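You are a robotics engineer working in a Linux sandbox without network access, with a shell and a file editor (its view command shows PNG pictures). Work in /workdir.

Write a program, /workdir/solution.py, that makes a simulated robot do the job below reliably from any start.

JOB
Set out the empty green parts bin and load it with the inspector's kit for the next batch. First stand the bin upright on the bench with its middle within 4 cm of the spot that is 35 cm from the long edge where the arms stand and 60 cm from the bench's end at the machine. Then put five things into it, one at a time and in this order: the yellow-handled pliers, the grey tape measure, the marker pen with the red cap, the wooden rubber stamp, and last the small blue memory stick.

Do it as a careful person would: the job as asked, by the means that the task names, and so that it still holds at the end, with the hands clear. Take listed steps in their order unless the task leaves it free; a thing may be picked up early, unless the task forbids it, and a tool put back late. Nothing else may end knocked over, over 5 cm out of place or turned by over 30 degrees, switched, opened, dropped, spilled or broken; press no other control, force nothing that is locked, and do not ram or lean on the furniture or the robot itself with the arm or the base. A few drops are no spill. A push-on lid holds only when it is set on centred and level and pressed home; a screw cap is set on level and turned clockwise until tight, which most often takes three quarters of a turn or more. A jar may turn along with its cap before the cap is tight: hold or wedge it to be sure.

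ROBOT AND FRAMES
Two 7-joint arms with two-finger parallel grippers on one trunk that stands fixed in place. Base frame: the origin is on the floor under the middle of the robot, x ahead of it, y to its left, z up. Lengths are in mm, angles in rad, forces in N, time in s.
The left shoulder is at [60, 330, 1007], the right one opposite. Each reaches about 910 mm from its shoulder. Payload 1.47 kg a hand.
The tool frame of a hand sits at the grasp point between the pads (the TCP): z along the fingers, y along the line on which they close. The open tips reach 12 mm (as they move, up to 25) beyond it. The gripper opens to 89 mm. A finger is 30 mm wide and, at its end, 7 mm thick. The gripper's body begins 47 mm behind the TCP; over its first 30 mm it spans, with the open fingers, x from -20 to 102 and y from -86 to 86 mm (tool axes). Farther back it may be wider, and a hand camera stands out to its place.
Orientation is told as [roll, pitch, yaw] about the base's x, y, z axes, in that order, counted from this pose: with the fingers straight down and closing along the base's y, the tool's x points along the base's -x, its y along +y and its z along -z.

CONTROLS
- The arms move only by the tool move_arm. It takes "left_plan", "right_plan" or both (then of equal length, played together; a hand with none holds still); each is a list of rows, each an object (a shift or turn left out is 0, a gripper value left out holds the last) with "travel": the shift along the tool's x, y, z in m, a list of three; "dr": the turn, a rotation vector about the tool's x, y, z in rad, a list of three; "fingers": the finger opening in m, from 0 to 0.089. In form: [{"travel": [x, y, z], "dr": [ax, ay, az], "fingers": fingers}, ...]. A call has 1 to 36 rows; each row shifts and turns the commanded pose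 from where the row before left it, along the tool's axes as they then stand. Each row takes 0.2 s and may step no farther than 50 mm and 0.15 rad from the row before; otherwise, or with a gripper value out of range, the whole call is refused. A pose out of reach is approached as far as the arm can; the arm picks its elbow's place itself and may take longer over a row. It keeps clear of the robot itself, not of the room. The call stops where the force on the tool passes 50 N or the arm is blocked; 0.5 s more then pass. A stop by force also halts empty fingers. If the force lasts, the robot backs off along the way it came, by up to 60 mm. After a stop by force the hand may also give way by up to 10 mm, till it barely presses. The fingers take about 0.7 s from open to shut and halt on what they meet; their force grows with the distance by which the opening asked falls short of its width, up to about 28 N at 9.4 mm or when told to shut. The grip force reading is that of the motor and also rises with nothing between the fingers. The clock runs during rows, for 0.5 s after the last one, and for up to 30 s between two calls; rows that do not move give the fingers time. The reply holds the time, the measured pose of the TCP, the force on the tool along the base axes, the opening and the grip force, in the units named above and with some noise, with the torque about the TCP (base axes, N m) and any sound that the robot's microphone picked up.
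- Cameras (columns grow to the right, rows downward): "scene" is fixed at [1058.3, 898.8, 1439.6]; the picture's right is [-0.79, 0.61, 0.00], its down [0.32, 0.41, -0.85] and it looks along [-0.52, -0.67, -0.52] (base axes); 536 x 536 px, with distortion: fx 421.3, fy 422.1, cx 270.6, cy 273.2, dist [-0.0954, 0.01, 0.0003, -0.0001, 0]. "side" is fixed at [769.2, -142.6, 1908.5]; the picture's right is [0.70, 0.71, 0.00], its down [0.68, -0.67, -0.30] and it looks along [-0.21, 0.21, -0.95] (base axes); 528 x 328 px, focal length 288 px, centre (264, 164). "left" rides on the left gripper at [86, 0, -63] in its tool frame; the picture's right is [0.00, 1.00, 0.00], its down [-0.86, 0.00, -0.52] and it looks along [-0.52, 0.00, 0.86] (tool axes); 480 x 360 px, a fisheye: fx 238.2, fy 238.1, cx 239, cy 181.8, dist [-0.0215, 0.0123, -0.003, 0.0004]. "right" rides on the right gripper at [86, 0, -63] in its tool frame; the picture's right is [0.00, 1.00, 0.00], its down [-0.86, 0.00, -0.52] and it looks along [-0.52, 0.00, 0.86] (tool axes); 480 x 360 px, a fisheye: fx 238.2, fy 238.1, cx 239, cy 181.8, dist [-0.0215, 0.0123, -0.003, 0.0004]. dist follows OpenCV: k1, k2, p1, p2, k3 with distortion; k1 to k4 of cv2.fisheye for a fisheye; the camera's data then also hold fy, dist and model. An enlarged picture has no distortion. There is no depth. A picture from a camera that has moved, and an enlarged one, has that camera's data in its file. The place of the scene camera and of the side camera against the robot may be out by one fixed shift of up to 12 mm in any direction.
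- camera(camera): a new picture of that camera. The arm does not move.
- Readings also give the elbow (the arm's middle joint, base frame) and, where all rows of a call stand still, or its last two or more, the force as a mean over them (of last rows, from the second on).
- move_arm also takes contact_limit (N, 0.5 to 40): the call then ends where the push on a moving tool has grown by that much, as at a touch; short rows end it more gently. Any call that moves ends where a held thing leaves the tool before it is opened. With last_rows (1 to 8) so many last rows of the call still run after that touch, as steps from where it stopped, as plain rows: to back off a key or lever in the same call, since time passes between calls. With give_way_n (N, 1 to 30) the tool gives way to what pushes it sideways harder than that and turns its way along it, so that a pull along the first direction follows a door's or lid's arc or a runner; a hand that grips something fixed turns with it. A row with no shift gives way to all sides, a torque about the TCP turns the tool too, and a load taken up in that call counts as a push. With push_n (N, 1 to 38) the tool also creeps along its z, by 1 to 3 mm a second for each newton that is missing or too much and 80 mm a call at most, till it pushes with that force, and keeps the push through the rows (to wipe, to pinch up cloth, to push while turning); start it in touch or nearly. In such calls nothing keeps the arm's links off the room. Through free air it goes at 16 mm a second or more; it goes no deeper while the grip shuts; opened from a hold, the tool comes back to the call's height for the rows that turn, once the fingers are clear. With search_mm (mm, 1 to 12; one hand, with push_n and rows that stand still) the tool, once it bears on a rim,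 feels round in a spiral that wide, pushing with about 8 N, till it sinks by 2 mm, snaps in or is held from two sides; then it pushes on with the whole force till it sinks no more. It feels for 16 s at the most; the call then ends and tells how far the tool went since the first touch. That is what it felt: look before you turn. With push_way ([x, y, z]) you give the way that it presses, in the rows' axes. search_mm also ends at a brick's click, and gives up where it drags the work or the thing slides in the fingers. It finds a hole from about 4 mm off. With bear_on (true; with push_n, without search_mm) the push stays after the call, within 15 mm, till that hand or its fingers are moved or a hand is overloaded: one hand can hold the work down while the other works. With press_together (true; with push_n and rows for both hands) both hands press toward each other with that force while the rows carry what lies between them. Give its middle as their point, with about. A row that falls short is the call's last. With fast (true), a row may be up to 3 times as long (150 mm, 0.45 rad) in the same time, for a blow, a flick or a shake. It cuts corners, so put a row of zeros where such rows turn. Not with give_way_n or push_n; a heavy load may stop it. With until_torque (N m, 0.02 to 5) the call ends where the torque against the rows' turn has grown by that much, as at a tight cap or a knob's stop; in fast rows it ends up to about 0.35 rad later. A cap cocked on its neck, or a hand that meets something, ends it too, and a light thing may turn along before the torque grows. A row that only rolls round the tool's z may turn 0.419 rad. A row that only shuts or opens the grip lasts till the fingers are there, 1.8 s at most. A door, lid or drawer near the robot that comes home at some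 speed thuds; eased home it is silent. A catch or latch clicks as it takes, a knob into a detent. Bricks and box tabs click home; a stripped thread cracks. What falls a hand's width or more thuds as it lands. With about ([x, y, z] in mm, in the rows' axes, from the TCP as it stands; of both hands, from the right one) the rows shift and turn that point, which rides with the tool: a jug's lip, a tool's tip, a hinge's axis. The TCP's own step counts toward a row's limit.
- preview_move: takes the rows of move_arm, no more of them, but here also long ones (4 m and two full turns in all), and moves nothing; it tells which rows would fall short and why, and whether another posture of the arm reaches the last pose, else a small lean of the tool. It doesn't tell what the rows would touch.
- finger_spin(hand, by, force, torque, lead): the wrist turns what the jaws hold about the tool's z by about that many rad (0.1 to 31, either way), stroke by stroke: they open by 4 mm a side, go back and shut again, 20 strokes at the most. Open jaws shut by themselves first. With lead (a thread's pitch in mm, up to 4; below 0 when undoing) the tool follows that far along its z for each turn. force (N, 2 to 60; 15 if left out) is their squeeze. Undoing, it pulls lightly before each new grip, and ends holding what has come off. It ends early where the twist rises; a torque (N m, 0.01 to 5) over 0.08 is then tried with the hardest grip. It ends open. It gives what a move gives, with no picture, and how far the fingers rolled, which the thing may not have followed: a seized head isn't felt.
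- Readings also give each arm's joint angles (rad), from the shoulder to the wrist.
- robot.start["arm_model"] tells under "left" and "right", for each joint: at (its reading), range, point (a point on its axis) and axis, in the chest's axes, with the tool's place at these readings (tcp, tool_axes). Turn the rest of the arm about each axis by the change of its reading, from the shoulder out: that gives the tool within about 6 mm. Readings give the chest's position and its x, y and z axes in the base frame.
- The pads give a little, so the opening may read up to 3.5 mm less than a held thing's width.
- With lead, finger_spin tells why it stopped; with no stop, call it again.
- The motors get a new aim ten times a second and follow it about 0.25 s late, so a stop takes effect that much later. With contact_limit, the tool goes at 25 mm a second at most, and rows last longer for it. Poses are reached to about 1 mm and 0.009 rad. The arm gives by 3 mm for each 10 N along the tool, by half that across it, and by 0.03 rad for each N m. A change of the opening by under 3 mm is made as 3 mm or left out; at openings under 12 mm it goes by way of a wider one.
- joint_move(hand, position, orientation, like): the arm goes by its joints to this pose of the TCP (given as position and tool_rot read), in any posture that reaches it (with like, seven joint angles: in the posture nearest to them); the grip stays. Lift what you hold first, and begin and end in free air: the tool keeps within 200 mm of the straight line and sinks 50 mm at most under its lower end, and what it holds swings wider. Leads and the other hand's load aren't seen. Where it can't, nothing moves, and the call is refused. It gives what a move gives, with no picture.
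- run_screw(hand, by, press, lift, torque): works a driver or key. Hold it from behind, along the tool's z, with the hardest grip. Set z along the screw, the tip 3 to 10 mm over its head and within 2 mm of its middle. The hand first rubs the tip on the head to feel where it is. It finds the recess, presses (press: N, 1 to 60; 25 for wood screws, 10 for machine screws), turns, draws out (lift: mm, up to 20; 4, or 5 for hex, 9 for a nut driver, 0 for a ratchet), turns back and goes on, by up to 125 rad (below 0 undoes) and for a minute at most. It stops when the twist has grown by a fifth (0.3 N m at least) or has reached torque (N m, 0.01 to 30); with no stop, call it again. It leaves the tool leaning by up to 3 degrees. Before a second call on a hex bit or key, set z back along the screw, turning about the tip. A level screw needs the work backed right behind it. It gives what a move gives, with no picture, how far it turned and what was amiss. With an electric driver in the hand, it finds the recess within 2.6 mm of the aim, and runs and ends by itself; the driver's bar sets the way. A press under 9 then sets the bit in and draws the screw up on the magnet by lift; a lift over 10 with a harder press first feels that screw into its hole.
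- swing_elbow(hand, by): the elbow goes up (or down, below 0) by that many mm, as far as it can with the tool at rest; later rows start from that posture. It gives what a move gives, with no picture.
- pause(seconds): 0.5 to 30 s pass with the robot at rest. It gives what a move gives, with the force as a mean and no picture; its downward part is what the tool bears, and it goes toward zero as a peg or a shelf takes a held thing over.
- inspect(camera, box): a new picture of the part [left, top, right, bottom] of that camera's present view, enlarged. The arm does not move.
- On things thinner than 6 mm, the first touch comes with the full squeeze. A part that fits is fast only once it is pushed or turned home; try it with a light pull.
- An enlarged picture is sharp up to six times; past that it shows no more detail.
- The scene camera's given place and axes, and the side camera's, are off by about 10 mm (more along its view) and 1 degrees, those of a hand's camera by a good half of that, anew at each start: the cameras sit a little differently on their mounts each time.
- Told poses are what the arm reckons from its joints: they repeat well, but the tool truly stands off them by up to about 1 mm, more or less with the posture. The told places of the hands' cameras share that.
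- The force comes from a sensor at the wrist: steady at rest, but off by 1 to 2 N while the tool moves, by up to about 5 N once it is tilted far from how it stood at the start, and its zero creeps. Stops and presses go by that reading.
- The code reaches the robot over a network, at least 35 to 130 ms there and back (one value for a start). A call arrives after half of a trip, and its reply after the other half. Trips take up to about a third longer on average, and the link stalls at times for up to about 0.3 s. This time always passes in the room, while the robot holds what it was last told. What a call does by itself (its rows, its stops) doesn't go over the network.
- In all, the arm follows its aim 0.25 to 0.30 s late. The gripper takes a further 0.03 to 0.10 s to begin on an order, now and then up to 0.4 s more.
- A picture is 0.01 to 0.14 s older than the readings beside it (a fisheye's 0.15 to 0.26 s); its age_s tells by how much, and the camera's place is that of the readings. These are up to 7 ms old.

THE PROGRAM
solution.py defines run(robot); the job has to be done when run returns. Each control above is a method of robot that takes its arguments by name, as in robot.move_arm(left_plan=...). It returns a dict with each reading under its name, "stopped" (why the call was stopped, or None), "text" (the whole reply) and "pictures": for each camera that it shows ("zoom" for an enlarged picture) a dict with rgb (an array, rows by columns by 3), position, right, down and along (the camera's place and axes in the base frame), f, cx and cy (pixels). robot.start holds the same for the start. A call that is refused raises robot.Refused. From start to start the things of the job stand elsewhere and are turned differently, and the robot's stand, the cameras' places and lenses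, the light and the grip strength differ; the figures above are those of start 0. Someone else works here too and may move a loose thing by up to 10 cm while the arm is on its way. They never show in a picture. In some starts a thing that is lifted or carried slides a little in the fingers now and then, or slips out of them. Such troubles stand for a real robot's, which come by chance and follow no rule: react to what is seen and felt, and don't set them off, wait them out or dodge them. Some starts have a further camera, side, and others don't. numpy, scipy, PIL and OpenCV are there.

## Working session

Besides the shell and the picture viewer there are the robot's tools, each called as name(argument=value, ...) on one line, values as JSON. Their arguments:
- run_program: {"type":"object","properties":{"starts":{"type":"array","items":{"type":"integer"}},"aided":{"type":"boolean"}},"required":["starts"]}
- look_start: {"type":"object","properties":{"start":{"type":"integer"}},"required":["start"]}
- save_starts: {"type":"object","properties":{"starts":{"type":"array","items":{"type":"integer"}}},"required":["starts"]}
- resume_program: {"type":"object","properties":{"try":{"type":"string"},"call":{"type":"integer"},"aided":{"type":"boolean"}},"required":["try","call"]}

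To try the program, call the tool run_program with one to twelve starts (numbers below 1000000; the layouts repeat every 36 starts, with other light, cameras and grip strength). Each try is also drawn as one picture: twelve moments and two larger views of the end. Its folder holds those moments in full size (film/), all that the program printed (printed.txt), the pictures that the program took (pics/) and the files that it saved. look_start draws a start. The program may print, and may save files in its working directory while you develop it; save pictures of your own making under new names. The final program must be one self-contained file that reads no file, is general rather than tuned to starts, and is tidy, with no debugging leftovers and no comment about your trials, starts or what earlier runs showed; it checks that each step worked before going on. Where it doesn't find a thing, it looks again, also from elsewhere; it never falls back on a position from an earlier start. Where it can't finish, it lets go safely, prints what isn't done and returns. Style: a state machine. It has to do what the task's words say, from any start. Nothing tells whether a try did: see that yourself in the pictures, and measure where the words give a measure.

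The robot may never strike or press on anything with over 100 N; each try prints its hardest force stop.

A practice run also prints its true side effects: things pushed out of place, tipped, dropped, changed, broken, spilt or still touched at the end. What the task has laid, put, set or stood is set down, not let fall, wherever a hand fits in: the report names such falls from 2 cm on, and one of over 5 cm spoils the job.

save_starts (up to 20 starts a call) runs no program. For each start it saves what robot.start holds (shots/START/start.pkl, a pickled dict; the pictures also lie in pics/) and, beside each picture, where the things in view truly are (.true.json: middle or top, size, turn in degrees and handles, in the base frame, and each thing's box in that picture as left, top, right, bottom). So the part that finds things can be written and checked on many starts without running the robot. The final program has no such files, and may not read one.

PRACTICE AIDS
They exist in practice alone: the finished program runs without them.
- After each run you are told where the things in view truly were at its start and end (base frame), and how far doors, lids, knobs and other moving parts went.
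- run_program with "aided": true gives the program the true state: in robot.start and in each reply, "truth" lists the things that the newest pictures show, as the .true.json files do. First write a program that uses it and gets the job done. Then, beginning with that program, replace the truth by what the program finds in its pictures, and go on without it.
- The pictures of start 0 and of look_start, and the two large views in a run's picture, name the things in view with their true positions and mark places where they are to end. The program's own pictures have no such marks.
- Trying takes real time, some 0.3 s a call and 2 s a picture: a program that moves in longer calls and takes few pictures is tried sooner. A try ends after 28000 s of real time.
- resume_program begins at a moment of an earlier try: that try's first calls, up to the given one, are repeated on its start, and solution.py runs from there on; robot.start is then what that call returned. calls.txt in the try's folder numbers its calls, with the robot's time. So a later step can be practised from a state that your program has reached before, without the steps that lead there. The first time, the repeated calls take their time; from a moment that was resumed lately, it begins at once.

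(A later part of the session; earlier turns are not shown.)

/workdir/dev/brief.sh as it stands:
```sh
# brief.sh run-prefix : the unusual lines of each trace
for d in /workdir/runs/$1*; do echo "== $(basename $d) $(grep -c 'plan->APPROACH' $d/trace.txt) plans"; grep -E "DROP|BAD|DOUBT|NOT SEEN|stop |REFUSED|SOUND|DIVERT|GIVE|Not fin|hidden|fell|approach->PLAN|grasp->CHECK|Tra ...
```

run_program(starts=[320,325,326,327,328,329,330,331,332,333,334,335], aided=true)

```text
start 320: the program ran to its end; ended at 509 s after 256 calls; force stops 0; side effects: none; picture: runs/026_start320/film.png
truly, at the start (base frame, mm): parts bin middle [806.0, 303.0, 782.0], turned 174.0 degrees; robot bench top [1000.0, 85.0, 720.0], turned 180.0 degrees; pliers middle [570.0, -78.0, 728.0], turned 48.0 degrees; tape measure middle [873.0, -237.0, 753.0], turned -94.0 degrees; marker pen middle [627.0, -333.0, 729.0], turned -146.0 degrees; rubber stamp middle [531.0, 68.0, 759.0], turned -85.0 degrees; memory stick middle [684.0, -197.0, 724.0], turned -14.0 degrees
truly, at the end (base frame, mm): parts bin middle [816.0, -13.0, 782.0], turned -73.0 degrees; robot bench top [1000.0, 85.0, 720.0], turned 180.0 degrees; pliers middle [836.0, 9.0, 732.0], turned 162.0 degrees; tape measure middle [759.0, -58.0, 757.0], turned 155.0 degrees; marker pen middle [868.0, -25.0, 745.0], turned -130.0 degrees; rubber stamp middle [746.0, -10.0, 763.0], turned -25.0 degrees; memory stick middle [810.0, 8.0, 745.0], turned 58.0 degrees
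The bin stands on its spot, with the kit in it.

start 325: the program ran to its end; ended at 600 s after 317 calls; force stops 0; side effects: none; picture: runs/026_start325/film.png
truly, at the start (base frame, mm): parts bin middle [820.0, 72.0, 782.0], turned -3.0 degrees; robot bench top [1050.0, 35.0, 720.0], turned 180.0 degrees; pliers middle [593.0, -132.0, 728.0], turned 126.0 degrees; tape measure middle [899.0, -256.0, 753.0], turned 67.0 degrees; marker pen middle [736.0, -307.0, 729.0], turned -99.0 degrees; rubber stamp middle [591.0, 17.0, 759.0], turned -26.0 degrees; memory stick middle [774.0, -204.0, 724.0], turned -12.0 degrees
truly, at the end (base frame, mm): parts bin middle [867.0, -56.0, 782.0], turned -77.0 degrees; robot bench top [1050.0, 35.0, 720.0], turned 180.0 degrees; pliers middle [881.0, -38.0, 732.0], turned 160.0 degrees; tape measure middle [808.0, -98.0, 757.0], turned -28.0 degrees; marker pen middle [885.0, -38.0, 748.0], turned -127.0 degrees; rubber stamp middle [793.0, -49.0, 763.0], turned -29.0 degrees; memory stick middle [862.0, -33.0, 747.0], turned 55.0 degrees
The memory stick slipped out of the fingers.
The bin stands on its spot, with the kit in it.

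start 326: the program ran to its end; ended at 523 s after 261 calls; force stops 0; side effects: none; picture: runs/026_start326/film.png
truly, at the start (base frame, mm): parts bin middle [788.0, 332.0, 782.0], turned 178.0 degrees; robot bench top [1000.0, 135.0, 720.0], turned 180.0 degrees; pliers middle [661.0, 41.0, 728.0], turned 71.0 degrees; tape measure middle [786.0, -144.0, 753.0], turned 79.0 degrees; marker pen middle [679.0, -244.0, 729.0], turned -34.0 degrees; rubber stamp middle [552.0, 194.0, 759.0], turned -152.0 degrees; memory stick middle [700.0, -100.0, 724.0], turned 180.0 degrees
truly, at the end (base frame, mm): parts bin middle [819.0, 38.0, 782.0], turned -70.0 degrees; robot bench top [1000.0, 135.0, 720.0], turned 180.0 degrees; pliers middle [837.0, 63.0, 732.0], turned 165.0 degrees; tape measure middle [766.0, -9.0, 757.0], turned -21.0 degrees; marker pen middle [840.0, 56.0, 747.0], turned 54.0 degrees; rubber stamp middle [751.0, 39.0, 763.0], turned 157.0 degrees; memory stick middle [803.0, 37.0, 741.0], turned -130.0 degrees
The bin stands on its spot, with the kit in it.

start 327: the program ran to its end; ended at 527 s after 261 calls; force stops 0; side effects: none; picture: runs/026_start327/film.png
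truly, at the start (base frame, mm): parts bin middle [806.0, 182.0, 782.0], turned -75.0 degrees; robot bench top [1050.0, 35.0, 720.0], turned 180.0 degrees; pliers middle [635.0, -141.0, 728.0], turned -3.0 degrees; tape measure middle [857.0, -311.0, 753.0], turned -131.0 degrees; marker pen middle [685.0, -379.0, 729.0], turned -47.0 degrees; rubber stamp middle [637.0, -12.0, 759.0], turned -157.0 degrees; memory stick middle [710.0, -230.0, 724.0], turned -176.0 degrees
truly, at the end (base frame, mm): parts bin middle [868.0, -52.0, 782.0], turned -77.0 degrees; robot bench top [1050.0, 35.0, 720.0], turned 180.0 degrees; pliers middle [884.0, -34.0, 732.0], turned 159.0 degrees; tape measure middle [806.0, -93.0, 757.0], turned 151.0 degrees; marker pen middle [897.0, -43.0, 745.0], turned 50.0 degrees; rubber stamp middle [795.0, -46.0, 763.0], turned -28.0 degrees; memory stick middle [862.0, -47.0, 743.0], turned -131.0 degrees
The bin stands on its spot, with the kit in it.

start 328: the program ran to its end; ended at 527 s after 279 calls; force stops 0; side effects: none; picture: runs/026_start328/film.png
truly, at the start (base frame, mm): parts bin middle [764.0, 53.0, 782.0], turned -8.0 degrees; robot bench top [1000.0, 35.0, 720.0], turned 180.0 degrees; pliers middle [560.0, -149.0, 728.0], turned 152.0 degrees; tape measure middle [803.0, -318.0, 753.0], turned 6.0 degrees; marker pen middle [654.0, -376.0, 729.0], turned 27.0 degrees; rubber stamp middle [571.0, 39.0, 759.0], turned 163.0 degrees; memory stick middle [691.0, -221.0, 724.0], turned -133.0 degrees
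truly, at the end (base frame, mm): parts bin middle [833.0, -55.0, 782.0], turned -76.0 degrees; robot bench top [1000.0, 35.0, 720.0], turned 180.0 degrees; pliers middle [853.0, -33.0, 732.0], turned 161.0 degrees; tape measure middle [773.0, -95.0, 757.0], turned -27.0 degrees; marker pen middle [852.0, -39.0, 748.0], turned 51.0 degrees; rubber stamp middle [765.0, -47.0, 763.0], turned 153.0 degrees; memory stick middle [824.0, -48.0, 745.0], turned -129.0 degrees
The parts bin slipped out of the fingers.
The tape measure slipped out of the fingers.
The tape measure slipped out of the fingers.
The bin stands on its spot, with the kit in it.

start 329: the program ran to its end; ended at 441 s after 217 calls; force stops 0; side effects: none; picture: runs/026_start329/film.png
truly, at the start (base frame, mm): parts bin middle [750.0, 235.0, 782.0], turned -90.0 degrees; robot bench top [1000.0, 35.0, 720.0], turned 180.0 degrees; pliers middle [534.0, -174.0, 728.0], turned -104.0 degrees; tape measure middle [834.0, -244.0, 753.0], turned 65.0 degrees; marker pen middle [596.0, -295.0, 729.0], turned 8.0 degrees; rubber stamp middle [569.0, -12.0, 759.0], turned -160.0 degrees; memory stick middle [640.0, -225.0, 724.0], turned -95.0 degrees
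truly, at the end (base frame, mm): parts bin middle [833.0, -56.0, 782.0], turned -77.0 degrees; robot bench top [1000.0, 35.0, 720.0], turned 180.0 degrees; pliers middle [853.0, -38.0, 732.0], turned 160.0 degrees; tape measure middle [774.0, -97.0, 757.0], turned -28.0 degrees; marker pen middle [858.0, -46.0, 746.0], turned 50.0 degrees; rubber stamp middle [765.0, -46.0, 763.0], turned 151.0 degrees; memory stick middle [822.0, -48.0, 745.0], turned -119.0 degrees
The bin stands on its spot, with the kit in it.

start 330: the program ran to its end; ended at 474 s after 232 calls; force stops 0; side effects: none; picture: runs/026_start330/film.png
truly, at the start (base frame, mm): parts bin middle [750.0, 285.0, 782.0], turned -90.0 degrees; robot bench top [1000.0, 85.0, 720.0], turned 180.0 degrees; pliers middle [660.0, 25.0, 728.0], turned -113.0 degrees; tape measure middle [838.0, -218.0, 753.0], turned -137.0 degrees; marker pen middle [591.0, -298.0, 729.0], turned 7.0 degrees; rubber stamp middle [531.0, 59.0, 759.0], turned -73.0 degrees; memory stick middle [674.0, -200.0, 724.0], turned -81.0 degrees
truly, at the end (base frame, mm): parts bin middle [816.0, -12.0, 782.0], turned -73.0 degrees; robot bench top [1000.0, 85.0, 720.0], turned 180.0 degrees; pliers middle [836.0, 7.0, 732.0], turned 164.0 degrees; tape measure middle [759.0, -59.0, 757.0], turned 155.0 degrees; marker pen middle [830.0, 2.0, 748.0], turned 54.0 degrees; rubber stamp middle [745.0, -10.0, 763.0], turned -24.0 degrees; memory stick middle [802.0, -3.0, 745.0], turned -118.0 degrees
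The bin stands on its spot, with the kit in it.

start 331: the program ran to its end; ended at 413 s after 206 calls; force stops 0; side effects: none; picture: runs/026_start331/film.png
truly, at the start (base frame, mm): parts bin middle [770.0, 169.0, 782.0], turned -69.0 degrees; robot bench top [1000.0, 85.0, 720.0], turned 180.0 degrees; pliers middle [562.0, -131.0, 728.0], turned -65.0 degrees; tape measure middle [808.0, -285.0, 753.0], turned 118.0 degrees; marker pen middle [640.0, -338.0, 729.0], turned 145.0 degrees; rubber stamp middle [544.0, 61.0, 759.0], turned 107.0 degrees; memory stick middle [785.0, -187.0, 724.0], turned 37.0 degrees
truly, at the end (base frame, mm): parts bin middle [816.0, -10.0, 782.0], turned -73.0 degrees; robot bench top [1000.0, 85.0, 720.0], turned 180.0 degrees; pliers middle [833.0, 8.0, 732.0], turned 166.0 degrees; tape measure middle [759.0, -55.0, 757.0], turned 155.0 degrees; marker pen middle [823.0, 8.0, 747.0], turned -126.0 degrees; rubber stamp middle [742.0, -7.0, 763.0], turned 156.0 degrees; memory stick middle [805.0, 13.0, 745.0], turned 63.0 degrees
The tape measure slipped out of the fingers.
The bin stands on its spot, with the kit in it.

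start 332: the program ran to its end; ended at 497 s after 258 calls; force stops 0; side effects: none; picture: runs/026_start332/film.png
truly, at the start (base frame, mm): parts bin middle [751.0, 264.0, 782.0], turned 179.0 degrees; robot bench top [1000.0, 135.0, 720.0], turned 180.0 degrees; pliers middle [535.0, -60.0, 728.0], turned -96.0 degrees; tape measure middle [823.0, -231.0, 753.0], turned 106.0 degrees; marker pen middle [648.0, -292.0, 729.0], turned 91.0 degrees; rubber stamp middle [625.0, 74.0, 759.0], turned 118.0 degrees; memory stick middle [762.0, -119.0, 724.0], turned 122.0 degrees
truly, at the end (base frame, mm): parts bin middle [817.0, 39.0, 782.0], turned -70.0 degrees; robot bench top [1000.0, 135.0, 720.0], turned 180.0 degrees; pliers middle [836.0, 61.0, 732.0], turned 167.0 degrees; tape measure middle [764.0, -9.0, 757.0], turned 158.0 degrees; marker pen middle [837.0, 55.0, 747.0], turned 56.0 degrees; rubber stamp middle [746.0, 40.0, 763.0], turned 159.0 degrees; memory stick middle [800.0, 55.0, 741.0], turned -118.0 degrees
The bin stands on its spot, with the kit in it.

start 333: the program ran to its end; ended at 484 s after 238 calls; force stops 0; side effects: none; picture: runs/026_start333/film.png
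truly, at the start (base frame, mm): parts bin middle [766.0, 262.0, 782.0], turned 101.0 degrees; robot bench top [1000.0, 85.0, 720.0], turned -180.0 degrees; pliers middle [535.0, -80.0, 728.0], turned -122.0 degrees; tape measure middle [769.0, -268.0, 753.0], turned 3.0 degrees; marker pen middle [629.0, -306.0, 729.0], turned 155.0 degrees; rubber stamp middle [545.0, 112.0, 759.0], turned -26.0 degrees; memory stick middle [692.0, -190.0, 724.0], turned -128.0 degrees
truly, at the end (base frame, mm): parts bin middle [818.0, -8.0, 782.0], turned -73.0 degrees; robot bench top [1000.0, 85.0, 720.0], turned -180.0 degrees; pliers middle [836.0, 11.0, 732.0], turned 164.0 degrees; tape measure middle [761.0, -54.0, 757.0], turned -24.0 degrees; marker pen middle [839.0, 3.0, 747.0], turned 54.0 degrees; rubber stamp middle [746.0, -5.0, 763.0], turned -24.0 degrees; memory stick middle [810.0, 0.0, 742.0], turned -124.0 degrees
The bin stands on its spot, with the kit in it.

start 334: the program ran to its end; ended at 427 s after 214 calls; force stops 0; side effects: none; picture: runs/026_start334/film.png
truly, at the start (base frame, mm): parts bin middle [780.0, 291.0, 782.0], turned -93.0 degrees; robot bench top [1000.0, 85.0, 720.0], turned -180.0 degrees; pliers middle [571.0, -101.0, 728.0], turned -57.0 degrees; tape measure middle [841.0, -236.0, 753.0], turned 18.0 degrees; marker pen middle [667.0, -344.0, 729.0], turned -54.0 degrees; rubber stamp middle [582.0, 93.0, 759.0], turned -133.0 degrees; memory stick middle [740.0, -165.0, 724.0], turned -66.0 degrees
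truly, at the end (base frame, mm): parts bin middle [814.0, -14.0, 782.0], turned -73.0 degrees; robot bench top [1000.0, 85.0, 720.0], turned -180.0 degrees; pliers middle [832.0, 7.0, 732.0], turned 164.0 degrees; tape measure middle [757.0, -59.0, 757.0], turned -24.0 degrees; marker pen middle [831.0, 0.0, 748.0], turned 57.0 degrees; rubber stamp middle [743.0, -11.0, 763.0], turned -24.0 degrees; memory stick middle [799.0, 13.0, 741.0], turned 61.0 degrees
truly, parts that move: spray bottle trigger turns from 0 (shut) to 20 (open) degrees: -0 at the start, -0 to -0 on the way, -0 at the end
The bin stands on its spot, with the kit in it.

start 335: the program ran to its end; ended at 540 s after 285 calls; force stops 0; side effects: none; picture: runs/026_start335/film.png
truly, at the start (base frame, mm): parts bin middle [764.0, 121.0, 782.0], turned -46.0 degrees; robot bench top [1000.0, 85.0, 720.0], turned -180.0 degrees; pliers middle [563.0, -140.0, 728.0], turned 97.0 degrees; tape measure middle [823.0, -262.0, 753.0], turned 157.0 degrees; marker pen middle [600.0, -325.0, 729.0], turned 61.0 degrees; rubber stamp middle [544.0, 65.0, 759.0], turned -45.0 degrees; memory stick middle [708.0, -220.0, 724.0], turned -83.0 degrees
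truly, at the end (base frame, mm): parts bin middle [817.0, -11.0, 782.0], turned -73.0 degrees; robot bench top [1000.0, 85.0, 720.0], turned -180.0 degrees; pliers middle [836.0, 10.0, 732.0], turned 164.0 degrees; tape measure middle [761.0, -55.0, 757.0], turned 155.0 degrees; marker pen middle [843.0, -2.0, 746.0], turned 53.0 degrees; rubber stamp middle [748.0, -8.0, 763.0], turned -25.0 degrees; memory stick middle [802.0, -9.0, 743.0], turned -127.0 degrees
The parts bin slipped out of the fingers.
The pliers slipped out of the fingers.
The pliers slipped out of the fingers.
The rubber stamp slipped out of the fingers.
The memory stick slipped out of the fingers.
The bin stands on its spot, with the kit in it.
```

```bash
cd /workdir/dev; sh brief.sh 026 | grep -vE "stick f1|approach->PLAN"
```

```text
== 026_start320 9 plans
   see35 DOUBT pen 0.31 [ 34. -24.   0.] -0.12 err(-35.2,28.4,1) tilt53 BAD
== 026_start325 18 plans
   see30 DOUBT measure 0.64 [ 8. 12.  0.] -0.42 err(-0.0,0.0,0) tilt1
[424s #217] plan->APPROACH stick f0 right w58 final=False cost 10.1 from [ 770. -203.  725.] to [ 748. -239.  725.] cpu3
   see32 DOUBT measure 0.69 [4. 4. 0.] -0.49 err(0.8,1.9,0) tilt1
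[439s #226] plan->APPROACH stick f0 right w58 final=False cost 10.0 from [ 770. -203.  725.] to [ 710. -233.  725.] cpu3
[456s #234] plan->APPROACH stick f0 right w58 final=False cost 10.0 from [ 767. -203.  725.] to [ 704. -231.  725.] cpu2
[471s #242] plan->APPROACH stick f0 right w58 final=False cost 10.0 from [ 767. -203.  725.] to [ 704. -231.  725.] cpu2
[486s #250] plan->APPROACH stick f0 right w58 final=False cost 10.0 from [ 768. -203.  725.] to [ 747. -237.  725.] cpu3
   stop right [ 671.  -105.9  788.7] row 14 (right hand): LEFT
[554s #290] plan->APPROACH stick f0 right w18 final=True cost 11.6 from [ 686. -134.  725.] to [866. -42. 763.] cpu0
== 026_start326 9 plans
== 026_start327 9 plans
== 026_start328 11 plans
   stop right [735.1  43.2 883.1] row 5 (right hand): LEFT
   see12 DOUBT bin 0.92 [48. 90.  0.] 0.01 err(-46.6,-88.0,-0) tilt0 BAD
   stop right [ 739.2 -282.2  828.1] row 4 (right hand): LEFT
   stop right [ 742.3 -280.4  827. ] row 4 (right hand): LEFT
== 026_start329 7 plans
== 026_start330 8 plans
== 026_start331 7 plans
   stop right [ 706.  -230.4  827.7] row 6 (right hand): LEFT
== 026_start332 9 plans
== 026_start333 8 plans
== 026_start334 7 plans
== 026_start335 11 plans
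   stop left [781.2  69.6 905.3] row 7 (left hand): LEFT
   stop right [ 556.6 -142.6  768.3] row 3 (right hand): LEFT
   stop right [ 556.6 -142.6  768.4] row 1 (right hand): LEFT
   stop right [ 565.8 -128.4  797.5] row 7 (right hand): LEFT
   stop right [608.7 -26.1 831.5] row 8 (right hand): LEFT
   stop right [ 670.1 -195.7  784. ] row 6 (right hand): LEFT
```

```bash
cd /workdir/dev; ls; wc -l src/*; cat build.sh; cat runs/026_start325/trace.txt 2>/dev/null | tail -80 || ls /workdir
```

```text
aided_eyes.py
arr.py
brief.sh
build.sh
c0.pkl
c1.pkl
cam.py
colstat.py
drop.py
e1.py
e10.py
e11.py
e12.py
e13.py
e14.py
e15.py
e2.py
e3.py
e4.py
e5.py
e6.py
e7.py
e8.py
e9.py
ed.py
expl_common.py
kin.py
logs.py
mont.py
par.sh
plan1.py
plan2.py
simplan.py
src
src_v1
stress.py
stress2.py
trace.py
truth.py
vedge.py
vl.sh
vload.py
vlook.py
vreg.py
vrep.py
vshow.py
vsurvey.py
  433 src/10_geometry.py
  312 src/20_vision.py
   82 src/22_survey.py
  106 src/25_world.py
  372 src/30_planner.py
  188 src/40_arms.py
  149 src/50_eyes.py
  252 src/60_job.py
 1894 total
#!/bin/bash
cd /workdir/dev
python - $@ <<'P'
import sys,glob
parts=['10_geometry','20_vision','25_world','22_survey','30_planner','40_arms','50_eyes','60_job']
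txt='\n\n'.join(open(f'src/{p}.py').read() for p in parts)
for extra in sys.argv[1:]:
    txt+='\n'+open(extra).read()
open('../solution.py','w').write(txt)
P
python -m py_compile ../solution.py && wc -l ../solution.py
```

```bash
cd /workdir; ls; ls runs | tail -20; tail -90 runs/026_start325/trace.txt
```

```text
__pycache__
dev
pics
runs
shots
solution.py
start0
025_start316
025_start317
025_start318
025_start319
025_start320
025_start321
025_start322
025_start323
026_start320
026_start325
026_start326
026_start327
026_start328
026_start329
026_start330
026_start331
026_start332
026_start333
026_start334
026_start335
   see9 bin f0 1.01 (rival 0.82) [809.  61. 783.] moved 1.2 0.02  err(0.0,-1.0,1) tilt0
[129s #52] plan->APPROACH bin f0 right w3.0 final=True cost 1.3 from [809.  61. 783.] to [865. -55. 783.] cpu1
   see10 bin f0 0.98 (rival 0.79) [809.  62. 783.] moved 0.9 0.01  err(0.3,-0.2,-0) tilt0
[152s #63] grasp->CARRY width 3.2 off [ 1.3 -0.6  0.5] cpu0
   let go at [0.8 0.7 0.9] w 3.2
   see11 bin f0 1.00 (rival 0.76) [866. -57. 783.] moved 2.4 0.01  err(-1.1,-1.2,-0) tilt0
[174s #75] plan->APPROACH pliers f0 right w50 final=True cost 3.3 from [ 588. -137.  728.] to [877. -50. 745.] cpu0
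   see12 pliers f0 0.90 (rival 0.57) [ 585. -137.  728.] moved 3.0 0.00  err(-1.4,0.1,1) tilt1
[192s #85] grasp->CARRY width 50.0 off [-0.1 -0.6  0.4] cpu0
   let go at [0.2 0.7 0.3] w 50.0
   see15 pliers f0 0.93 (rival 0.61) [880. -45. 731.] moved 4.7 0.02 in err(1.7,0.1,-0) tilt1
   see15 bin f0 0.99 (rival 0.76) [866. -57. 783.] moved 0.3 0.00  err(-0.9,-1.3,-0) tilt0
[224s #102] plan->APPROACH measure f0 right w71 final=False cost 6.2 from [ 901. -256.  754.] to [ 635. -207.  754.] cpu2
   see16 measure f0 0.99 (rival 0.01) [ 900. -257.  754.] moved 2.2 0.05  err(0.7,-1.4,0) tilt1
[243s #113] grasp->CARRY width 72.0 off [ 0.3 -0.2  0.8] cpu0
   let go at [-0.1  0.   0.1] w 72.0
   posture right [0.742, 0.312, -0.724, 1.19, 0.204, 1.712, -0.122] -> [0.164, 0.251, 0.047, 1.196, -0.012, 1.695, 0.009] [ 579. -225. 1150.]
   see17 measure f0 0.93 (rival 0.30) [ 634. -207.  754.] moved 1.2 0.05  err(0.3,-0.4,-1) tilt1
[270s #128] plan->APPROACH measure f0 right w32 final=True cost 0.8 from [ 634. -207.  754.] to [808. -97. 757.] cpu0
   see18 measure f0 1.00 (rival 0.24) [ 636. -208.  754.] moved 2.2 0.03  err(2.3,-1.3,0) tilt1
[286s #138] grasp->CARRY width 32.0 off [-0.3  0.   0.5] cpu0
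   let go at [ 0.9 -0.2  2.2] w 32.0
   see21 measure f0 0.83 (rival 0.51) [808. -98. 757.] moved 1.3 0.01 in err(0.4,0.2,0) tilt1
   see21 bin f0 1.00 (rival 0.00) [866. -58. 783.] moved 0.4 0.00  err(-1.0,-1.7,-0) tilt0
[317s #155] plan->APPROACH pen f0 right w17 final=True cost 2.9 from [ 738. -308.  730.] to [884. -38. 751.] cpu0
   see22 pen f0 0.93 (rival 0.71) [ 739. -308.  730.] moved 1.4 0.00  err(3.1,-1.0,-0) tilt0
[334s #165] grasp->CARRY width 20.0 off [-0.   0.   0.3] cpu0
   let go at [ 0.6  0.1 -0.4] w 19.6
   see25 pen f0 0.88 (rival 0.69) [888. -40. 747.] moved 4.3 0.00 in err(1.6,-1.2,0) tilt18
   see25 bin f0 0.99 (rival 0.77) [866. -57. 783.] moved 0.9 0.00  err(-1.0,-0.8,-0) tilt0
[363s #182] plan->APPROACH stamp f0 right w32 final=True cost 0.9 from [592.  17. 760.] to [795. -48. 764.] cpu0
   see26 stamp f0 0.97 (rival 0.00) [593.  17. 760.] moved 1.2 0.02  err(2.1,-0.1,0) tilt0
[380s #192] grasp->CARRY width 31.2 off [-0.1 -0.2 -0.2] cpu0
   let go at [-0.1 -0.3  1.1] w 31.2
   see29 stamp f0 0.82 (rival 0.43) [795. -50. 763.] moved 1.0 0.00 in err(1.9,-0.7,-0) tilt0
   see29 bin f0 1.01 (rival 0.03) [866. -57. 783.] moved 0.7 0.00  err(-1.4,-1.4,-0) tilt0
[410s #209] plan->APPROACH stick f0 right w58 final=False cost 9.7 from [ 768. -202.  725.] to [ 730. -221.  725.] cpu3
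   see30 stick f0 0.98 (rival 0.00) [ 770. -203.  725.] moved 2.3 0.01  err(2.4,-0.4,-1) tilt0
   see30 DOUBT measure 0.64 [ 8. 12.  0.] -0.42 err(-0.0,0.0,0) tilt1
[418s #213] approach->PLAN  cpu0
[418s #213] plan->CHECK {'tape measure'} cpu0
   see31 measure f0 0.81 (rival 0.54) [809. -96. 757.] moved 2.1 0.00 in err(0.8,2.0,0) tilt1
   see31 bin f0 1.00 (rival 0.01) [866. -58. 783.] moved 0.3 0.00  err(-1.3,-1.6,-0) tilt0
[424s #217] plan->APPROACH stick f0 right w58 final=False cost 10.1 from [ 770. -203.  725.] to [ 748. -239.  725.] cpu3
   see32 stick f0 0.99 (rival 0.00) [ 770. -203.  725.] moved 0.3 0.00  err(2.4,-0.2,-1) tilt0
   see32 DOUBT measure 0.69 [4. 4. 0.] -0.49 err(0.8,1.9,0) tilt1
[434s #222] approach->PLAN  cpu0
[434s #222] plan->CHECK {'tape measure'} cpu0
   see33 measure f0 0.86 (rival 0.58) [808. -96. 757.] moved 1.1 0.06 in err(-0.2,2.1,-4) tilt1
   see33 bin f0 1.01 (rival 0.00) [866. -58. 783.] moved 0.3 0.00  err(-1.0,-1.8,-0) tilt0
[439s #226] plan->APPROACH stick f0 right w58 final=False cost 10.0 from [ 770. -203.  725.] to [ 710. -233.  725.] cpu3
   see34 stick f1 0.86 (rival 0.00) [ 766. -203.  729.] moved 5.8 3.12  err(-1.6,-0.3,1) tilt0
[450s #230] approach->PLAN  cpu0
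[450s #230] plan->APPROACH stick f1 right w9 final=True cost 7.3 from [ 766. -203.  729.] to [864. -43. 766.] cpu0
   see35 stick f0 0.93 (rival 0.00) [ 767. -203.  725.] moved 4.4 3.12  err(-0.2,-0.7,-0) tilt0
[456s #234] approach->PLAN  cpu0
[456s #234] plan->APPROACH stick f0 right w58 final=False cost 10.0 from [ 767. -203.  725.] to [ 704. -231.  725.] cpu2
   see36 stick f1 0.86 (rival 0.00) [ 766. -203.  729.] moved 4.4 3.12  err(-1.4,-0.1,1) tilt0
[464s #238] approach->PLAN  cpu0
[464s #238] plan->APPROACH stick f1 right w9 final=True cost 7.4 from [ 766. -203.  729.] to [864. -43. 766.] cpu0
   see37 stick f0 0.94 (rival 0.00) [ 767. -203.  725.] moved 4.4 3.12  err(-0.3,-0.7,-0) tilt0
[471s #242] approach->PLAN  cpu0
[471s #242] plan->APPROACH stick f0 right w58 final=False cost 10.0 from [ 767. -203.  725.] to [ 704. -231.  725.] cpu2
   see38 stick f1 0.86 (rival 0.00) [ 766. -203.  729.] moved 4.4 3.11  err(-1.6,-0.5,1) tilt0
[479s #246] approach->PLAN  cpu0
[479s #246] plan->APPROACH stick f1 right w9 final=True cost 7.2 from [ 766. -203.  729.] to [864. -43. 766.] cpu0
   see39 stick f0 0.89 (rival 0.00) [ 768. -203.  725.] moved 4.6 3.11  err(0.4,-0.7,-1) tilt0
[486s #250] approach->PLAN  cpu0
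[486s #250] plan->APPROACH stick f0 right w58 final=False cost 10.0 from [ 768. -203.  725.] to [ 747. -237.  725.] cpu3
   see40 stick f0 0.98 (rival 0.00) [ 770. -203.  725.] moved 2.2 0.03  err(2.5,-0.4,1) tilt0
[506s #260] grasp->CARRY width 58.0 off [ 0.3 -0.1  0.7] cpu0
   let go at [ 0.6 -0.   0.5] w 58.0
   see41 stick f0 0.96 (rival 0.00) [ 741. -235.  725.] moved 6.7 0.00  err(0.9,-0.3,0) tilt0
[524s #271] plan->APPROACH stick f0 right w18 final=True cost 6.0 from [ 741. -235.  725.] to [866. -42. 763.] cpu0
   see42 stick f0 0.98 (rival 0.00) [ 739. -235.  725.] moved 1.5 0.02  err(-0.6,-0.2,-1) tilt0
[540s #282] grasp->CARRY width 18.0 off [-0.1  0.7  0.8] cpu0
   stop right [ 671.  -105.9  788.7] stopped in row 14 (right hand): the held thing left the tool; the commanded pose is now th [-0.5, 0.4, 0.3]
   NOT ARRIVED [ 671. -104.  865.] [ 671. -106.  789.] [0.0, 0.663, 0.337, 1.918, -0.166, 0.122, -0.475]
The memory stick slipped out of the fingers.
[550s #286] transport->CHECK width 0.0 off [-184.7  -59.5  100.5] cpu0
   see43 stick f0 0.92 (rival 0.00) [ 686. -134.  725.] moved 31.4 2.91  err(0.3,-0.2,-1) tilt0
[554s #290] plan->APPROACH stick f0 right w18 final=True cost 11.6 from [ 686. -134.  725.] to [866. -42. 763.] cpu0
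   see44 stick f0 1.00 (rival 0.00) [ 686. -135.  725.] moved 1.0 0.01  err(0.3,-1.2,-0) tilt0
[570s #300] grasp->CARRY width 18.0 off [0.4 0.5 0.2] cpu0
   let go at [-0.1  0.2 -2.7] w 18.0
   see47 stick f1 0.80 (rival 0.00) [858. -38. 746.] moved 10.5 0.12 in err(-0.3,0.6,0) tilt97
   see47 bin f0 1.00 (rival 0.75) [866. -57. 783.] moved 0.4 0.00  err(-0.8,-1.4,-0) tilt0
[595s #316] plan->FINISH  cpu0
The bin stands on its spot, with the kit in it.
[600s #317] finish->DONE bin [866.2 -57.4 783. ] spot [891.8 -46.1 720.5] loaded 5 cpu0
```

```bash
cd /workdir/dev; cat src/10_geometry.py
```

```text
"""Stand the green parts bin on its spot and load it with the inspector's kit.

The hand cameras measure the bench and fit shape models to the things. A planner picks, for each
carry, a grip and a place that are in reach and clear, by way of a rest on the bench where one
carry can't do it. A state machine runs the carries and checks each of them.
Lengths are in mm, angles in rad, and poses are 4 x 4 matrices in the base frame.
"""
from collections import Counter
from contextlib import suppress
from copy import copy
from dataclasses import dataclass, field, replace
from enum import Enum, auto
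from functools import lru_cache, partial
from itertools import product

import cv2
import numpy as np
from scipy.ndimage import gaussian_filter1d, map_coordinates, maximum_filter1d
from scipy.spatial.transform import Rotation
from scipy.stats import theilslopes

# ---------------------------------------------------------------- the job

BIN, PLIERS, TAPE, PEN, STAMP, STICK = (
    "parts bin", "pliers", "tape measure", "marker pen", "rubber stamp", "memory stick")
KIT = (PLIERS, TAPE, PEN, STAMP, STICK)
SPOT_FROM_EDGE, SPOT_FROM_END, SPOT_TOLERANCE = 350.0, 600.0, 40.0

# ---------------------------------------------------------------- poses

X, Y, Z = np.eye(3)
FINGERS_DOWN = np.diag([1.0, -1.0, -1.0])  # tool x ahead
TOLD_ZERO = np.diag([-1.0, 1.0, -1.0])  # the tool's axes at a told orientation of zero


def unit(v):
    return v / np.linalg.norm(v, axis=-1, keepdims=True)


def wrap(angle):
    return (angle + np.pi) % (2 * np.pi) - np.pi


def turn(axis, angle):
    """Rotation matrices about an axis, for one angle or many."""
    return Rotation.from_rotvec(np.multiply.outer(angle, axis)).as_matrix()


def vector(x, y, z):
    return np.stack(np.broadcast_arrays(x, y, z), -1).astype(float)


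def pose(rotation=np.eye(3), position=np.zeros(3)):
    rotation, position = np.asarray(rotation), np.asarray(position)
    result = np.zeros(np.broadcast_shapes(rotation.shape[:-2], position.shape[:-1]) + (4, 4))
    result[..., :3, :3], result[..., :3, 3], result[..., 3, 3] = rotation, position, 1.0
    return result


def place(poses, points):
    """Points given in a body's frame, placed by one pose or many."""
    return points @ np.swapaxes(poses[..., :3, :3], -1, -2) + poses[..., None, :3, 3]


def raised(poses, height):
    return pose(position=vector(0, 0, height)) @ poses


def close(a, b, distance, angle):
    """Whether two poses are within that distance and angle of each other."""
    swing = Rotation.from_matrix(a[:3, :3].T @ b[:3, :3])
    return np.linalg.norm(a[:3, 3] - b[:3, 3]) < distance and swing.magnitude() < angle


def heading(direction):
    return np.arctan2(direction[..., 1], direction[..., 0])


def level(angle):
    """The level direction with this heading."""
    return vector(np.cos(angle), np.sin(angle), 0)


# ---------------------------------------------------------------- shapes

def outline(corners, step=7.0, closed=True):
    """Points along the lines that join the corners."""
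    corners = np.asarray(corners, float)
    ends = np.roll(corners, -1, 0) if closed else corners[1:]
    lines = [np.linspace(a, b, int(np.linalg.norm(b - a) / step) + 2) for a, b in zip(corners, ends)]
    return np.unique(np.vstack(lines).round(2), axis=0)


def loft(*rings, step=7.0):
    """Points on the edges of the solid that runs through these rings of corners."""
    lines = [outline(ring, step) for ring in rings]
    lines += [outline(line, step, closed=False) for line in zip(*rings)]
    return np.unique(np.vstack(lines), axis=0)


def rectangle(x, y, z):
    return [(x[0], y[0], z), (x[1], y[0], z), (x[1], y[1], z), (x[0], y[1], z)]


def block(x, y, z, step=7.0):
    return loft(rectangle(x, y, z[0]), rectangle(x, y, z[1]), step=step)


def ring(axis, centre, radius, count=12):
    """Corners of a circle about the x or z axis."""
    return turn(axis, np.arange(count) * 2 * np.pi / count) @ (Y * radius) + centre


def rod(*sections):
    """A round body along x; each section is (x, y, radius)."""
    return loft(*[ring(X, (x, y, 0), radius) for x, y, radius in sections], step=12.0)


def lathed(*sections):
    """A round body along z; each section is (z, radius)."""
    return loft(*[ring(Z, (0, 0, z), radius, 16) for z, radius in sections], step=12.0)


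def mirrored(points):
    return points * (1, -1, 1)


@dataclass(frozen=True)
class Grip:
    """Where the pads close on a thing, in the thing's frame."""
    point: tuple
    axis: tuple  # the line on which the fingers close
    width: float
    low: float  # height of the pads' lowest corner over the support
    slide: float  # how far the grip may shift along the thing
    gap: float = 22.0  # opening beyond the width on the way down
    round: bool = False  # any level closing line will do
    risk: float = 0.0  # the cost of choosing it
    twist: float = 0.0  # the closing fingers turn the thing by this much


@dataclass(eq=False)
class Form:
    """One way in which a thing is found on a level top: its convex parts and how it is gripped."""
    name: str
    coloured: list  # the parts in the colour that it is known by
    plain: list
    grips: tuple
    rotation: np.ndarray = field(default_factory=lambda: np.eye(3))
    ajar: bool = False  # it has to be pinched shut before it is carried

    def __post_init__(self):
        self.points = np.vstack(self.coloured + self.plain)
        self.length = np.ptp(self.points, axis=0).max()

    def resting(self, x, y, yaw, support):
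        """Its pose when it rests on a top of that height."""
        height = support - (self.points @ self.rotation[2]).min()
        return pose(turn(Z, yaw) @ self.rotation, vector(x, y, height))


# The bin's x runs from its low front to its back.
BIN_HALF, BIN_FOOT, BIN_WALL = np.array([116.5, 74.0]), np.array([113.0, 70.5]), 3.0
BIN_HEIGHT, BIN_LIP, BIN_MOUTH = 125.0, 67.0, 65.0
PLIERS_HINGE = np.array([42.0, 0.0, 0.0])


def bin_forms():
    (a, b), (foot_a, foot_b), top, wall = BIN_HALF, BIN_FOOT, BIN_HEIGHT / 2, BIN_WALL
    lip_a = foot_a + (a - foot_a) * BIN_LIP / BIN_HEIGHT

    def slab(x_foot, y_foot, x_top, y_top, z_top=top):
        return loft(rectangle(x_foot, y_foot, -top), rectangle(x_top, y_top, z_top), step=12.0)

    side = slab((-foot_a, foot_a), (foot_b - wall, foot_b), (-a, a), (b - wall, b))
    post = slab((-foot_a, wall - foot_a), (BIN_MOUTH, foot_b), (-a, wall - a), (BIN_MOUTH, b))
    back = slab((foot_a - wall, foot_a), (-foot_b, foot_b), (a - wall, a), (-b, b))
    lip = slab((-foot_a, wall - foot_a), (-foot_b, foot_b), (-lip_a, wall - lip_a), (-foot_b, foot_b),
               BIN_LIP - top)
    floor = np.vstack([block((-foot_a, foot_a), (-y, y), (-top, wall - top), 20.0) for y in (foot_b, 42, 14)])
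    grips = (Grip((0, b - 2, top), Y, wall, 92, 35), Grip((0, 2 - b, top), Y, wall, 92, 35),
             Grip((a - 2, 0, top), X, wall, 90, 12, risk=6))
    return [Form(BIN, [side, mirrored(side), post, mirrored(post), back, lip, floor], [], grips)]


def pliers_forms():
    tail = rod((-85, 20.5, 4.5), (-82, 20.5, 6.0), (-43, 20.5, 6.3))
    neck = rod((-43, 20.5, 6.3), (-13, 18, 7.0), (10, 14.5, 7.4), (17, 14, 6.3))
    shank = rod((17, 13, 5), (31, 7, 5))
    jaw = block((31, 68), (-12.5, 0), (-7.5, 7.5))
    nose = block((68, 87), (-9, 0), (-6, 6))
    by_handles, by_jaws = Grip((-10, 0, 0), Y, 50, 1.5, 9), Grip((66, 0, 0), Y, 24, 2, 3, gap=50)

    def spread(angle):
        half = [(part - PLIERS_HINGE) @ turn(Z, angle) + PLIERS_HINGE for part in (tail, neck, shank, jaw, nose)]
        both = [side for part in half for side in (part, mirrored(part))]
        return Form(PLIERS, both[:4], both[4:], (by_jaws if angle else by_handles,), ajar=angle > 0)

    return [spread(angle) for angle in (0, 0.12, 0.18, 0.24, 0.3, 0.36)]


def tape_forms():
    arc = [(34 * np.cos(angle), 33.5 * np.sin(angle)) for angle in np.linspace(0, np.pi, 13)]
    profile = arc + [(-35.5, -30), (-33, -33.5), (33, -33.5), (35.5, -30)]
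    case = loft(*[[(x, y, z) for x, z in profile] for y in (-15.5, 15.5)], step=10.0)
    by_faces = Grip((0, 0, 5), Y, 32, 38, 12)
    askew = [replace(by_faces, low=28, gap=45, risk=7, twist=twist) for twist in (0.45, -0.45)]
    return [Form(TAPE, [case], [], (by_faces, *askew, Grip((0, 0, -8), X, 71, 10, 2, risk=3))),
            Form(TAPE, [case], [], (Grip((0, 0, 0), Z, 67, 8, 3), Grip((0, 0, -5), X, 70, 8, 3)), turn(X, np.pi / 2))]


def pen_forms():
    cap = rod((20, 0, 9), (63, 0, 9), (67.5, 0, 6.5))
    end = rod((-67.5, 0, 8), (-59, 0, 8.3))
    barrel = rod((-59, 0, 8.5), (20, 0, 8.5))
    return [Form(PEN, [cap, end], [barrel], (Grip((0, 0, 0), Y, 17, 2, 30),))]


def stamp_forms():
    sole = block((-30, 30), (-14, 14), (-39, -34))
    foot = block((-31, 31), (-15, 15), (-34, -20))
    neck = lathed((-20, 7.5), (-2, 7))
    knob = lathed((-2, 7), (8, 10), (17, 14.5), (25, 16), (32, 13.5), (37, 8), (39, 2))
    parts = [foot, neck, knob]
    on_side = (Grip((24, 0, -29), Z, 20, 6, 3), Grip((-24, 0, -29), Z, 20, 6, 3), Grip((0, 0, 22), X, 32, 3, 2))
    on_end = (Grip((0, 0, -25), Y, 30, 12, 4), Grip((0, 0, 23), Y, 32, 3, 2))
    return [Form(STAMP, parts, [sole], (Grip((0, 0, 24), Y, 32, 51, 0, round=True),)),
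            Form(STAMP, parts, [sole], on_side, turn(X, np.pi / 2)),
            Form(STAMP, parts, [sole], on_end, turn(Y, np.radians(109)))]


def stick_forms():
    """Its colour doesn't tell at which end the plug is, so there is room for one at each."""
    body = block((-22.5, 22.5), (-8.7, 8.7), (-4.5, 4.5))
    plug = block((22.5, 35.5), (-6, 6), (-2.3, 2.3))
    by_ends = Grip((0, 0, 0), X, 58, 1.5, 1, gap=31, risk=3)
    return [Form(STICK, [body], [plug, -plug], (Grip((0, 0, 0), Y, 18, 1.5, 9), by_ends)),
            Form(STICK, [body], [plug, -plug], (Grip((0, 0, 0), Z, 9, 2, 9), by_ends), turn(X, np.pi / 2))]


# The first form of each thing is its usual one.
FORMS = {BIN: bin_forms(), PLIERS: pliers_forms(), TAPE: tape_forms(), PEN: pen_forms(),
         STAMP: stamp_forms(), STICK: stick_forms()}
COLOUR = {BIN: "green", PLIERS: "yellow", TAPE: "dark", PEN: "red", STAMP: "wood", STICK: "blue"}
WEIGHT = {BIN: 3.3, PLIERS: 2.1, TAPE: 2.0, PEN: 0.3, STAMP: 0.5, STICK: 0.1}  # N
STANDING = (TAPE, STAMP)  # these topple if they are set down askew
HEAP = {PEN: 14.0, STICK: 14.0}  # how high over the bin's floor these come to lie on the pliers


@dataclass
class Thing:
    form: Form
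    pose: np.ndarray

    @property
    def name(self):
        return self.form.name

    @property
    def centre(self):
        return self.pose[:3, 3]

    @property
    def yaw(self):
        return heading(self.pose[:3, :3] @ self.form.rotation[0])

    @property
    def points(self):
        return place(self.pose, self.form.points)

    @property
    def parts(self):
        return [place(self.pose, part) for part in self.form.coloured + self.form.plain]

    @property
    def solid(self):
        """The parts that a hand must keep clear of: all but the bin's floor."""
        return self.parts[:-1] if self.name == BIN else self.parts

    @property
    def upright(self):
        """The form in which it is loaded: the stick goes in as it lies."""
        return self.form if self.name == STICK else FORMS[self.name][0]

    def at(self, new_pose):
        return Thing(self.form, new_pose)

    def encloses(self, points, margin=0.0):
        """Whether this is the bin, and one of the points lies over its floor."""
        offsets = np.abs((points - self.centre) @ self.pose[:3, :2])
        return self.name == BIN and (offsets < BIN_FOOT - margin).all(-1).any()

    def matches(self, other, distance, angle):
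        """Whether the other lies in the same way, within that distance and angle."""
        return self.form is other.form and close(self.pose, other.pose, distance, angle)


# ---------------------------------------------------------------- the arms

SHOULDER = {"left": np.array([60.0, 330.0, 1007.0]), "right": np.array([60.0, -330.0, 1007.0])}
WRIST_BACK, WRIST_OFFSET, WRIST_REACH, WRIST_NEAREST, WRIST_RADIUS = 247.0, 76.0, 647.0, 290.0, 55.0
UPPER_ARM, FOREARM, FOREARM_DROOP = 298.0, 351.0, 0.2
SPIN_LIMIT, LEAST_BEND = 2.85, 0.14
FULL_OPEN, PAD_HALF, PAD_LENGTH = 89.0, 15.5, 40.0
CAMERA_PLACE, CAMERA_LEAN = np.array([86.0, 0.0, -63.0]), 0.542
PALM_EDGE = np.array([[22.0, -30.0, -47.0], [22.0, 30.0, -47.0]])


def distance_from(side, points):
    """The level distance from a shoulder."""
    return np.linalg.norm((points - SHOULDER[side])[..., :2], axis=-1)


def link_angle(opening):
    return np.arcsin((opening / 2 - 9) / 55)


def tip_depth(opening):
    """How far the finger tips reach beyond the TCP."""
    return 55 * np.cos(link_angle(opening)) - 29.6


@lru_cache(maxsize=None)
def hand_parts(opening):
    """Convex parts of the hand in the tool frame; the first two are the pads."""
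    half, tip, angle = opening / 2, tip_depth(opening), link_angle(opening)

    def knuckle(radius, lead):
        return 35 + radius * np.sin(angle + lead), -91 + radius * np.cos(angle + lead)

    def section(z, x, y):
        return [(sx * a, sy * b, z) for sx, sy, order in ((1, 1, 1), (-1, 1, -1), (-1, -1, 1), (1, -1, -1))
                for a, b in ((x, y - 12), (x - 9, y))[::order]]

    pad = block((-PAD_HALF, PAD_HALF), (half, half + 7), (tip - PAD_LENGTH, tip), 10.0)
    backing = block((-8, 8), (half + 7, half + 14), (tip - PAD_LENGTH, tip - 8), 10.0)
    side_view = [(half + 4, tip - 42), (half + 17, tip - 42), knuckle(60, 0.1), knuckle(56.5, 0.49), (45, -85), (14, -70)]
    linkage = loft(*[[(x, y, z) for y, z in side_view] for x in (-8, 8)], step=9.0)
    body = loft(section(-47, 22, 46), section(-55, 25, 52), section(-100, 31, 51), section(-147, 38, 46), step=10.0)
    flange = loft(ring(Z, (0, 0, -150), 40, 10), ring(Z, (0, 0, -290), 42, 10), step=30.0)
    camera = block((75, 109), (-12, 12), (-98, -65), 12.0)
    bracket = outline([(35, 0, -118), (80, 0, -88), (35, 0, -125)], 12.0)
    back_box = block((-57, -34), (-16, 16), (-119, -82), 10.0)
    return [pad, mirrored(pad), backing, mirrored(backing), linkage, mirrored(linkage), body, flange,
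            camera, bracket, back_box]


@lru_cache(maxsize=None)
def hand_points(opening):
    return np.vstack(hand_parts(opening))


def wrist_of(side, tools):
    """Where the wrist joint stands when the arm reaches out for these tool poses."""
    along = tools[..., :3, 2]
    back = tools[..., :3, 3] - WRIST_BACK * along
    out = back - SHOULDER[side]
    return back - WRIST_OFFSET * unit(out - along * (out * along).sum(-1, keepdims=True))


def reach_left(side, tools):
    """How far the wrist is from the end of its reach."""
    distance = np.linalg.norm(wrist_of(side, tools) - SHOULDER[side], axis=-1)
    return np.minimum(WRIST_REACH - distance, distance - WRIST_NEAREST)


def wrist_bend(side, tools):
    """How far the wrist is from being straight or bent back, where its joints would have to swing round."""
    out, along = wrist_of(side, tools) - SHOULDER[side], tools[..., :3, 2]
    distance, ahead = np.linalg.norm(out, axis=-1), level(heading(out))
    cosine = (FOREARM ** 2 + distance ** 2 - UPPER_ARM ** 2) / (2 * FOREARM * distance)
    forearm_pitch = np.arcsin(out[..., 2] / distance) - np.arccos(np.minimum(cosine, 1)) - FOREARM_DROOP
    hand_pitch = -np.pi / 2 + np.arctan2((along * ahead).sum(-1), -along[..., 2])
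    return forearm_pitch - hand_pitch + 1.5 * (along * np.cross(Z, ahead)).sum(-1) ** 2


def with_bent_wrist(side, tools):
    """The poses, with the hand more upright where the wrist would else be straight."""
    for _ in range(3):
        axis = np.cross(Z, level(heading(tools[..., :3, 3] - SHOULDER[side])))
        swing = 0.65 * np.maximum(LEAST_BEND - wrist_bend(side, tools), 0)[..., None] * axis
        tools = pose(Rotation.from_rotvec(swing).as_matrix() @ tools[..., :3, :3], tools[..., :3, 3])
    return tools


def lean_and_spin(side, tools):
    """The tool's lean from straight down (a rotation vector) and its spin from 'camera outward'."""
    along = tools[..., :3, 2]
    axis = np.cross(-Z, along)
    sine = np.linalg.norm(axis, axis=-1, keepdims=True) + 1e-9
    lean = axis / sine * np.arctan2(sine, -along[..., 2:])
    upright = np.swapaxes(Rotation.from_rotvec(lean).as_matrix(), -1, -2) @ tools[..., :3, :3]
    return lean, wrap(heading(upright[..., 0]) - heading(tools[..., :3, 3] - SHOULDER[side]))


def tool_pose(side, position, lean, spin):
    yaw = heading(position - SHOULDER[side]) + spin
    return pose(Rotation.from_rotvec(lean).as_matrix() @ turn(Z, yaw) @ FINGERS_DOWN, position)


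def within_reach(side, tools):
    """The poses, drawn in toward the shoulder where they are out of reach."""
    for _ in range(4):
        out = wrist_of(side, tools) - SHOULDER[side]
        excess = np.maximum(np.linalg.norm(out, axis=-1, keepdims=True) - WRIST_REACH + 2, 0)
        tools = pose(position=-excess * unit(out * (1, 1, 0))) @ tools
    return tools


class Obstacles:
    """Things as upright prisms, so that what is clear of them can also rise straight up."""

    def __init__(self, parts):
        rows = []
        for part in parts:
            (x, y), (length, width), angle = cv2.minAreaRect(part[:, :2].astype(np.float32))
            rows.append((x, y, np.cos(np.radians(angle)), np.sin(np.radians(angle)), length / 2, width / 2, part[:, 2].max()))
        self.prisms = np.array(rows, np.float32).reshape(-1, 7)

    def clearance(self, points, far=40.0):
        """The least distance of each set of points from the prisms: below 0 inside, at most `far`."""
        x, y, z = (np.ascontiguousarray(points[..., i], np.float32) for i in range(3))
        least = np.full(x.shape[:-1], far)
        lowest = z.reshape(-1, z.shape[-1]).min(0)
        middles, spans = self.prisms[:, :2], np.hypot(self.prisms[:, 4:5], self.prisms[:, 5:6]) + far
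        near = ((middles + spans > (x.min(), y.min())) & (middles - spans < (x.max(), y.max()))).all(1)
        for cx, cy, cos, sin, length, width, top in self.prisms[near & (self.prisms[:, 6] + far > lowest.min())]:
            low = lowest < top + far
            dx, dy = x[..., low] - cx, y[..., low] - cy
            a, b, c = np.abs(dx * cos + dy * sin) - length, np.abs(dy * cos - dx * sin) - width, z[..., low] - top
            outside = np.sqrt(np.maximum(a, 0) ** 2 + np.maximum(b, 0) ** 2 + np.maximum(c, 0) ** 2)
            least = np.minimum(least, (outside + np.minimum(np.maximum(np.maximum(a, b), c), 0)).min(-1))
        return least
```

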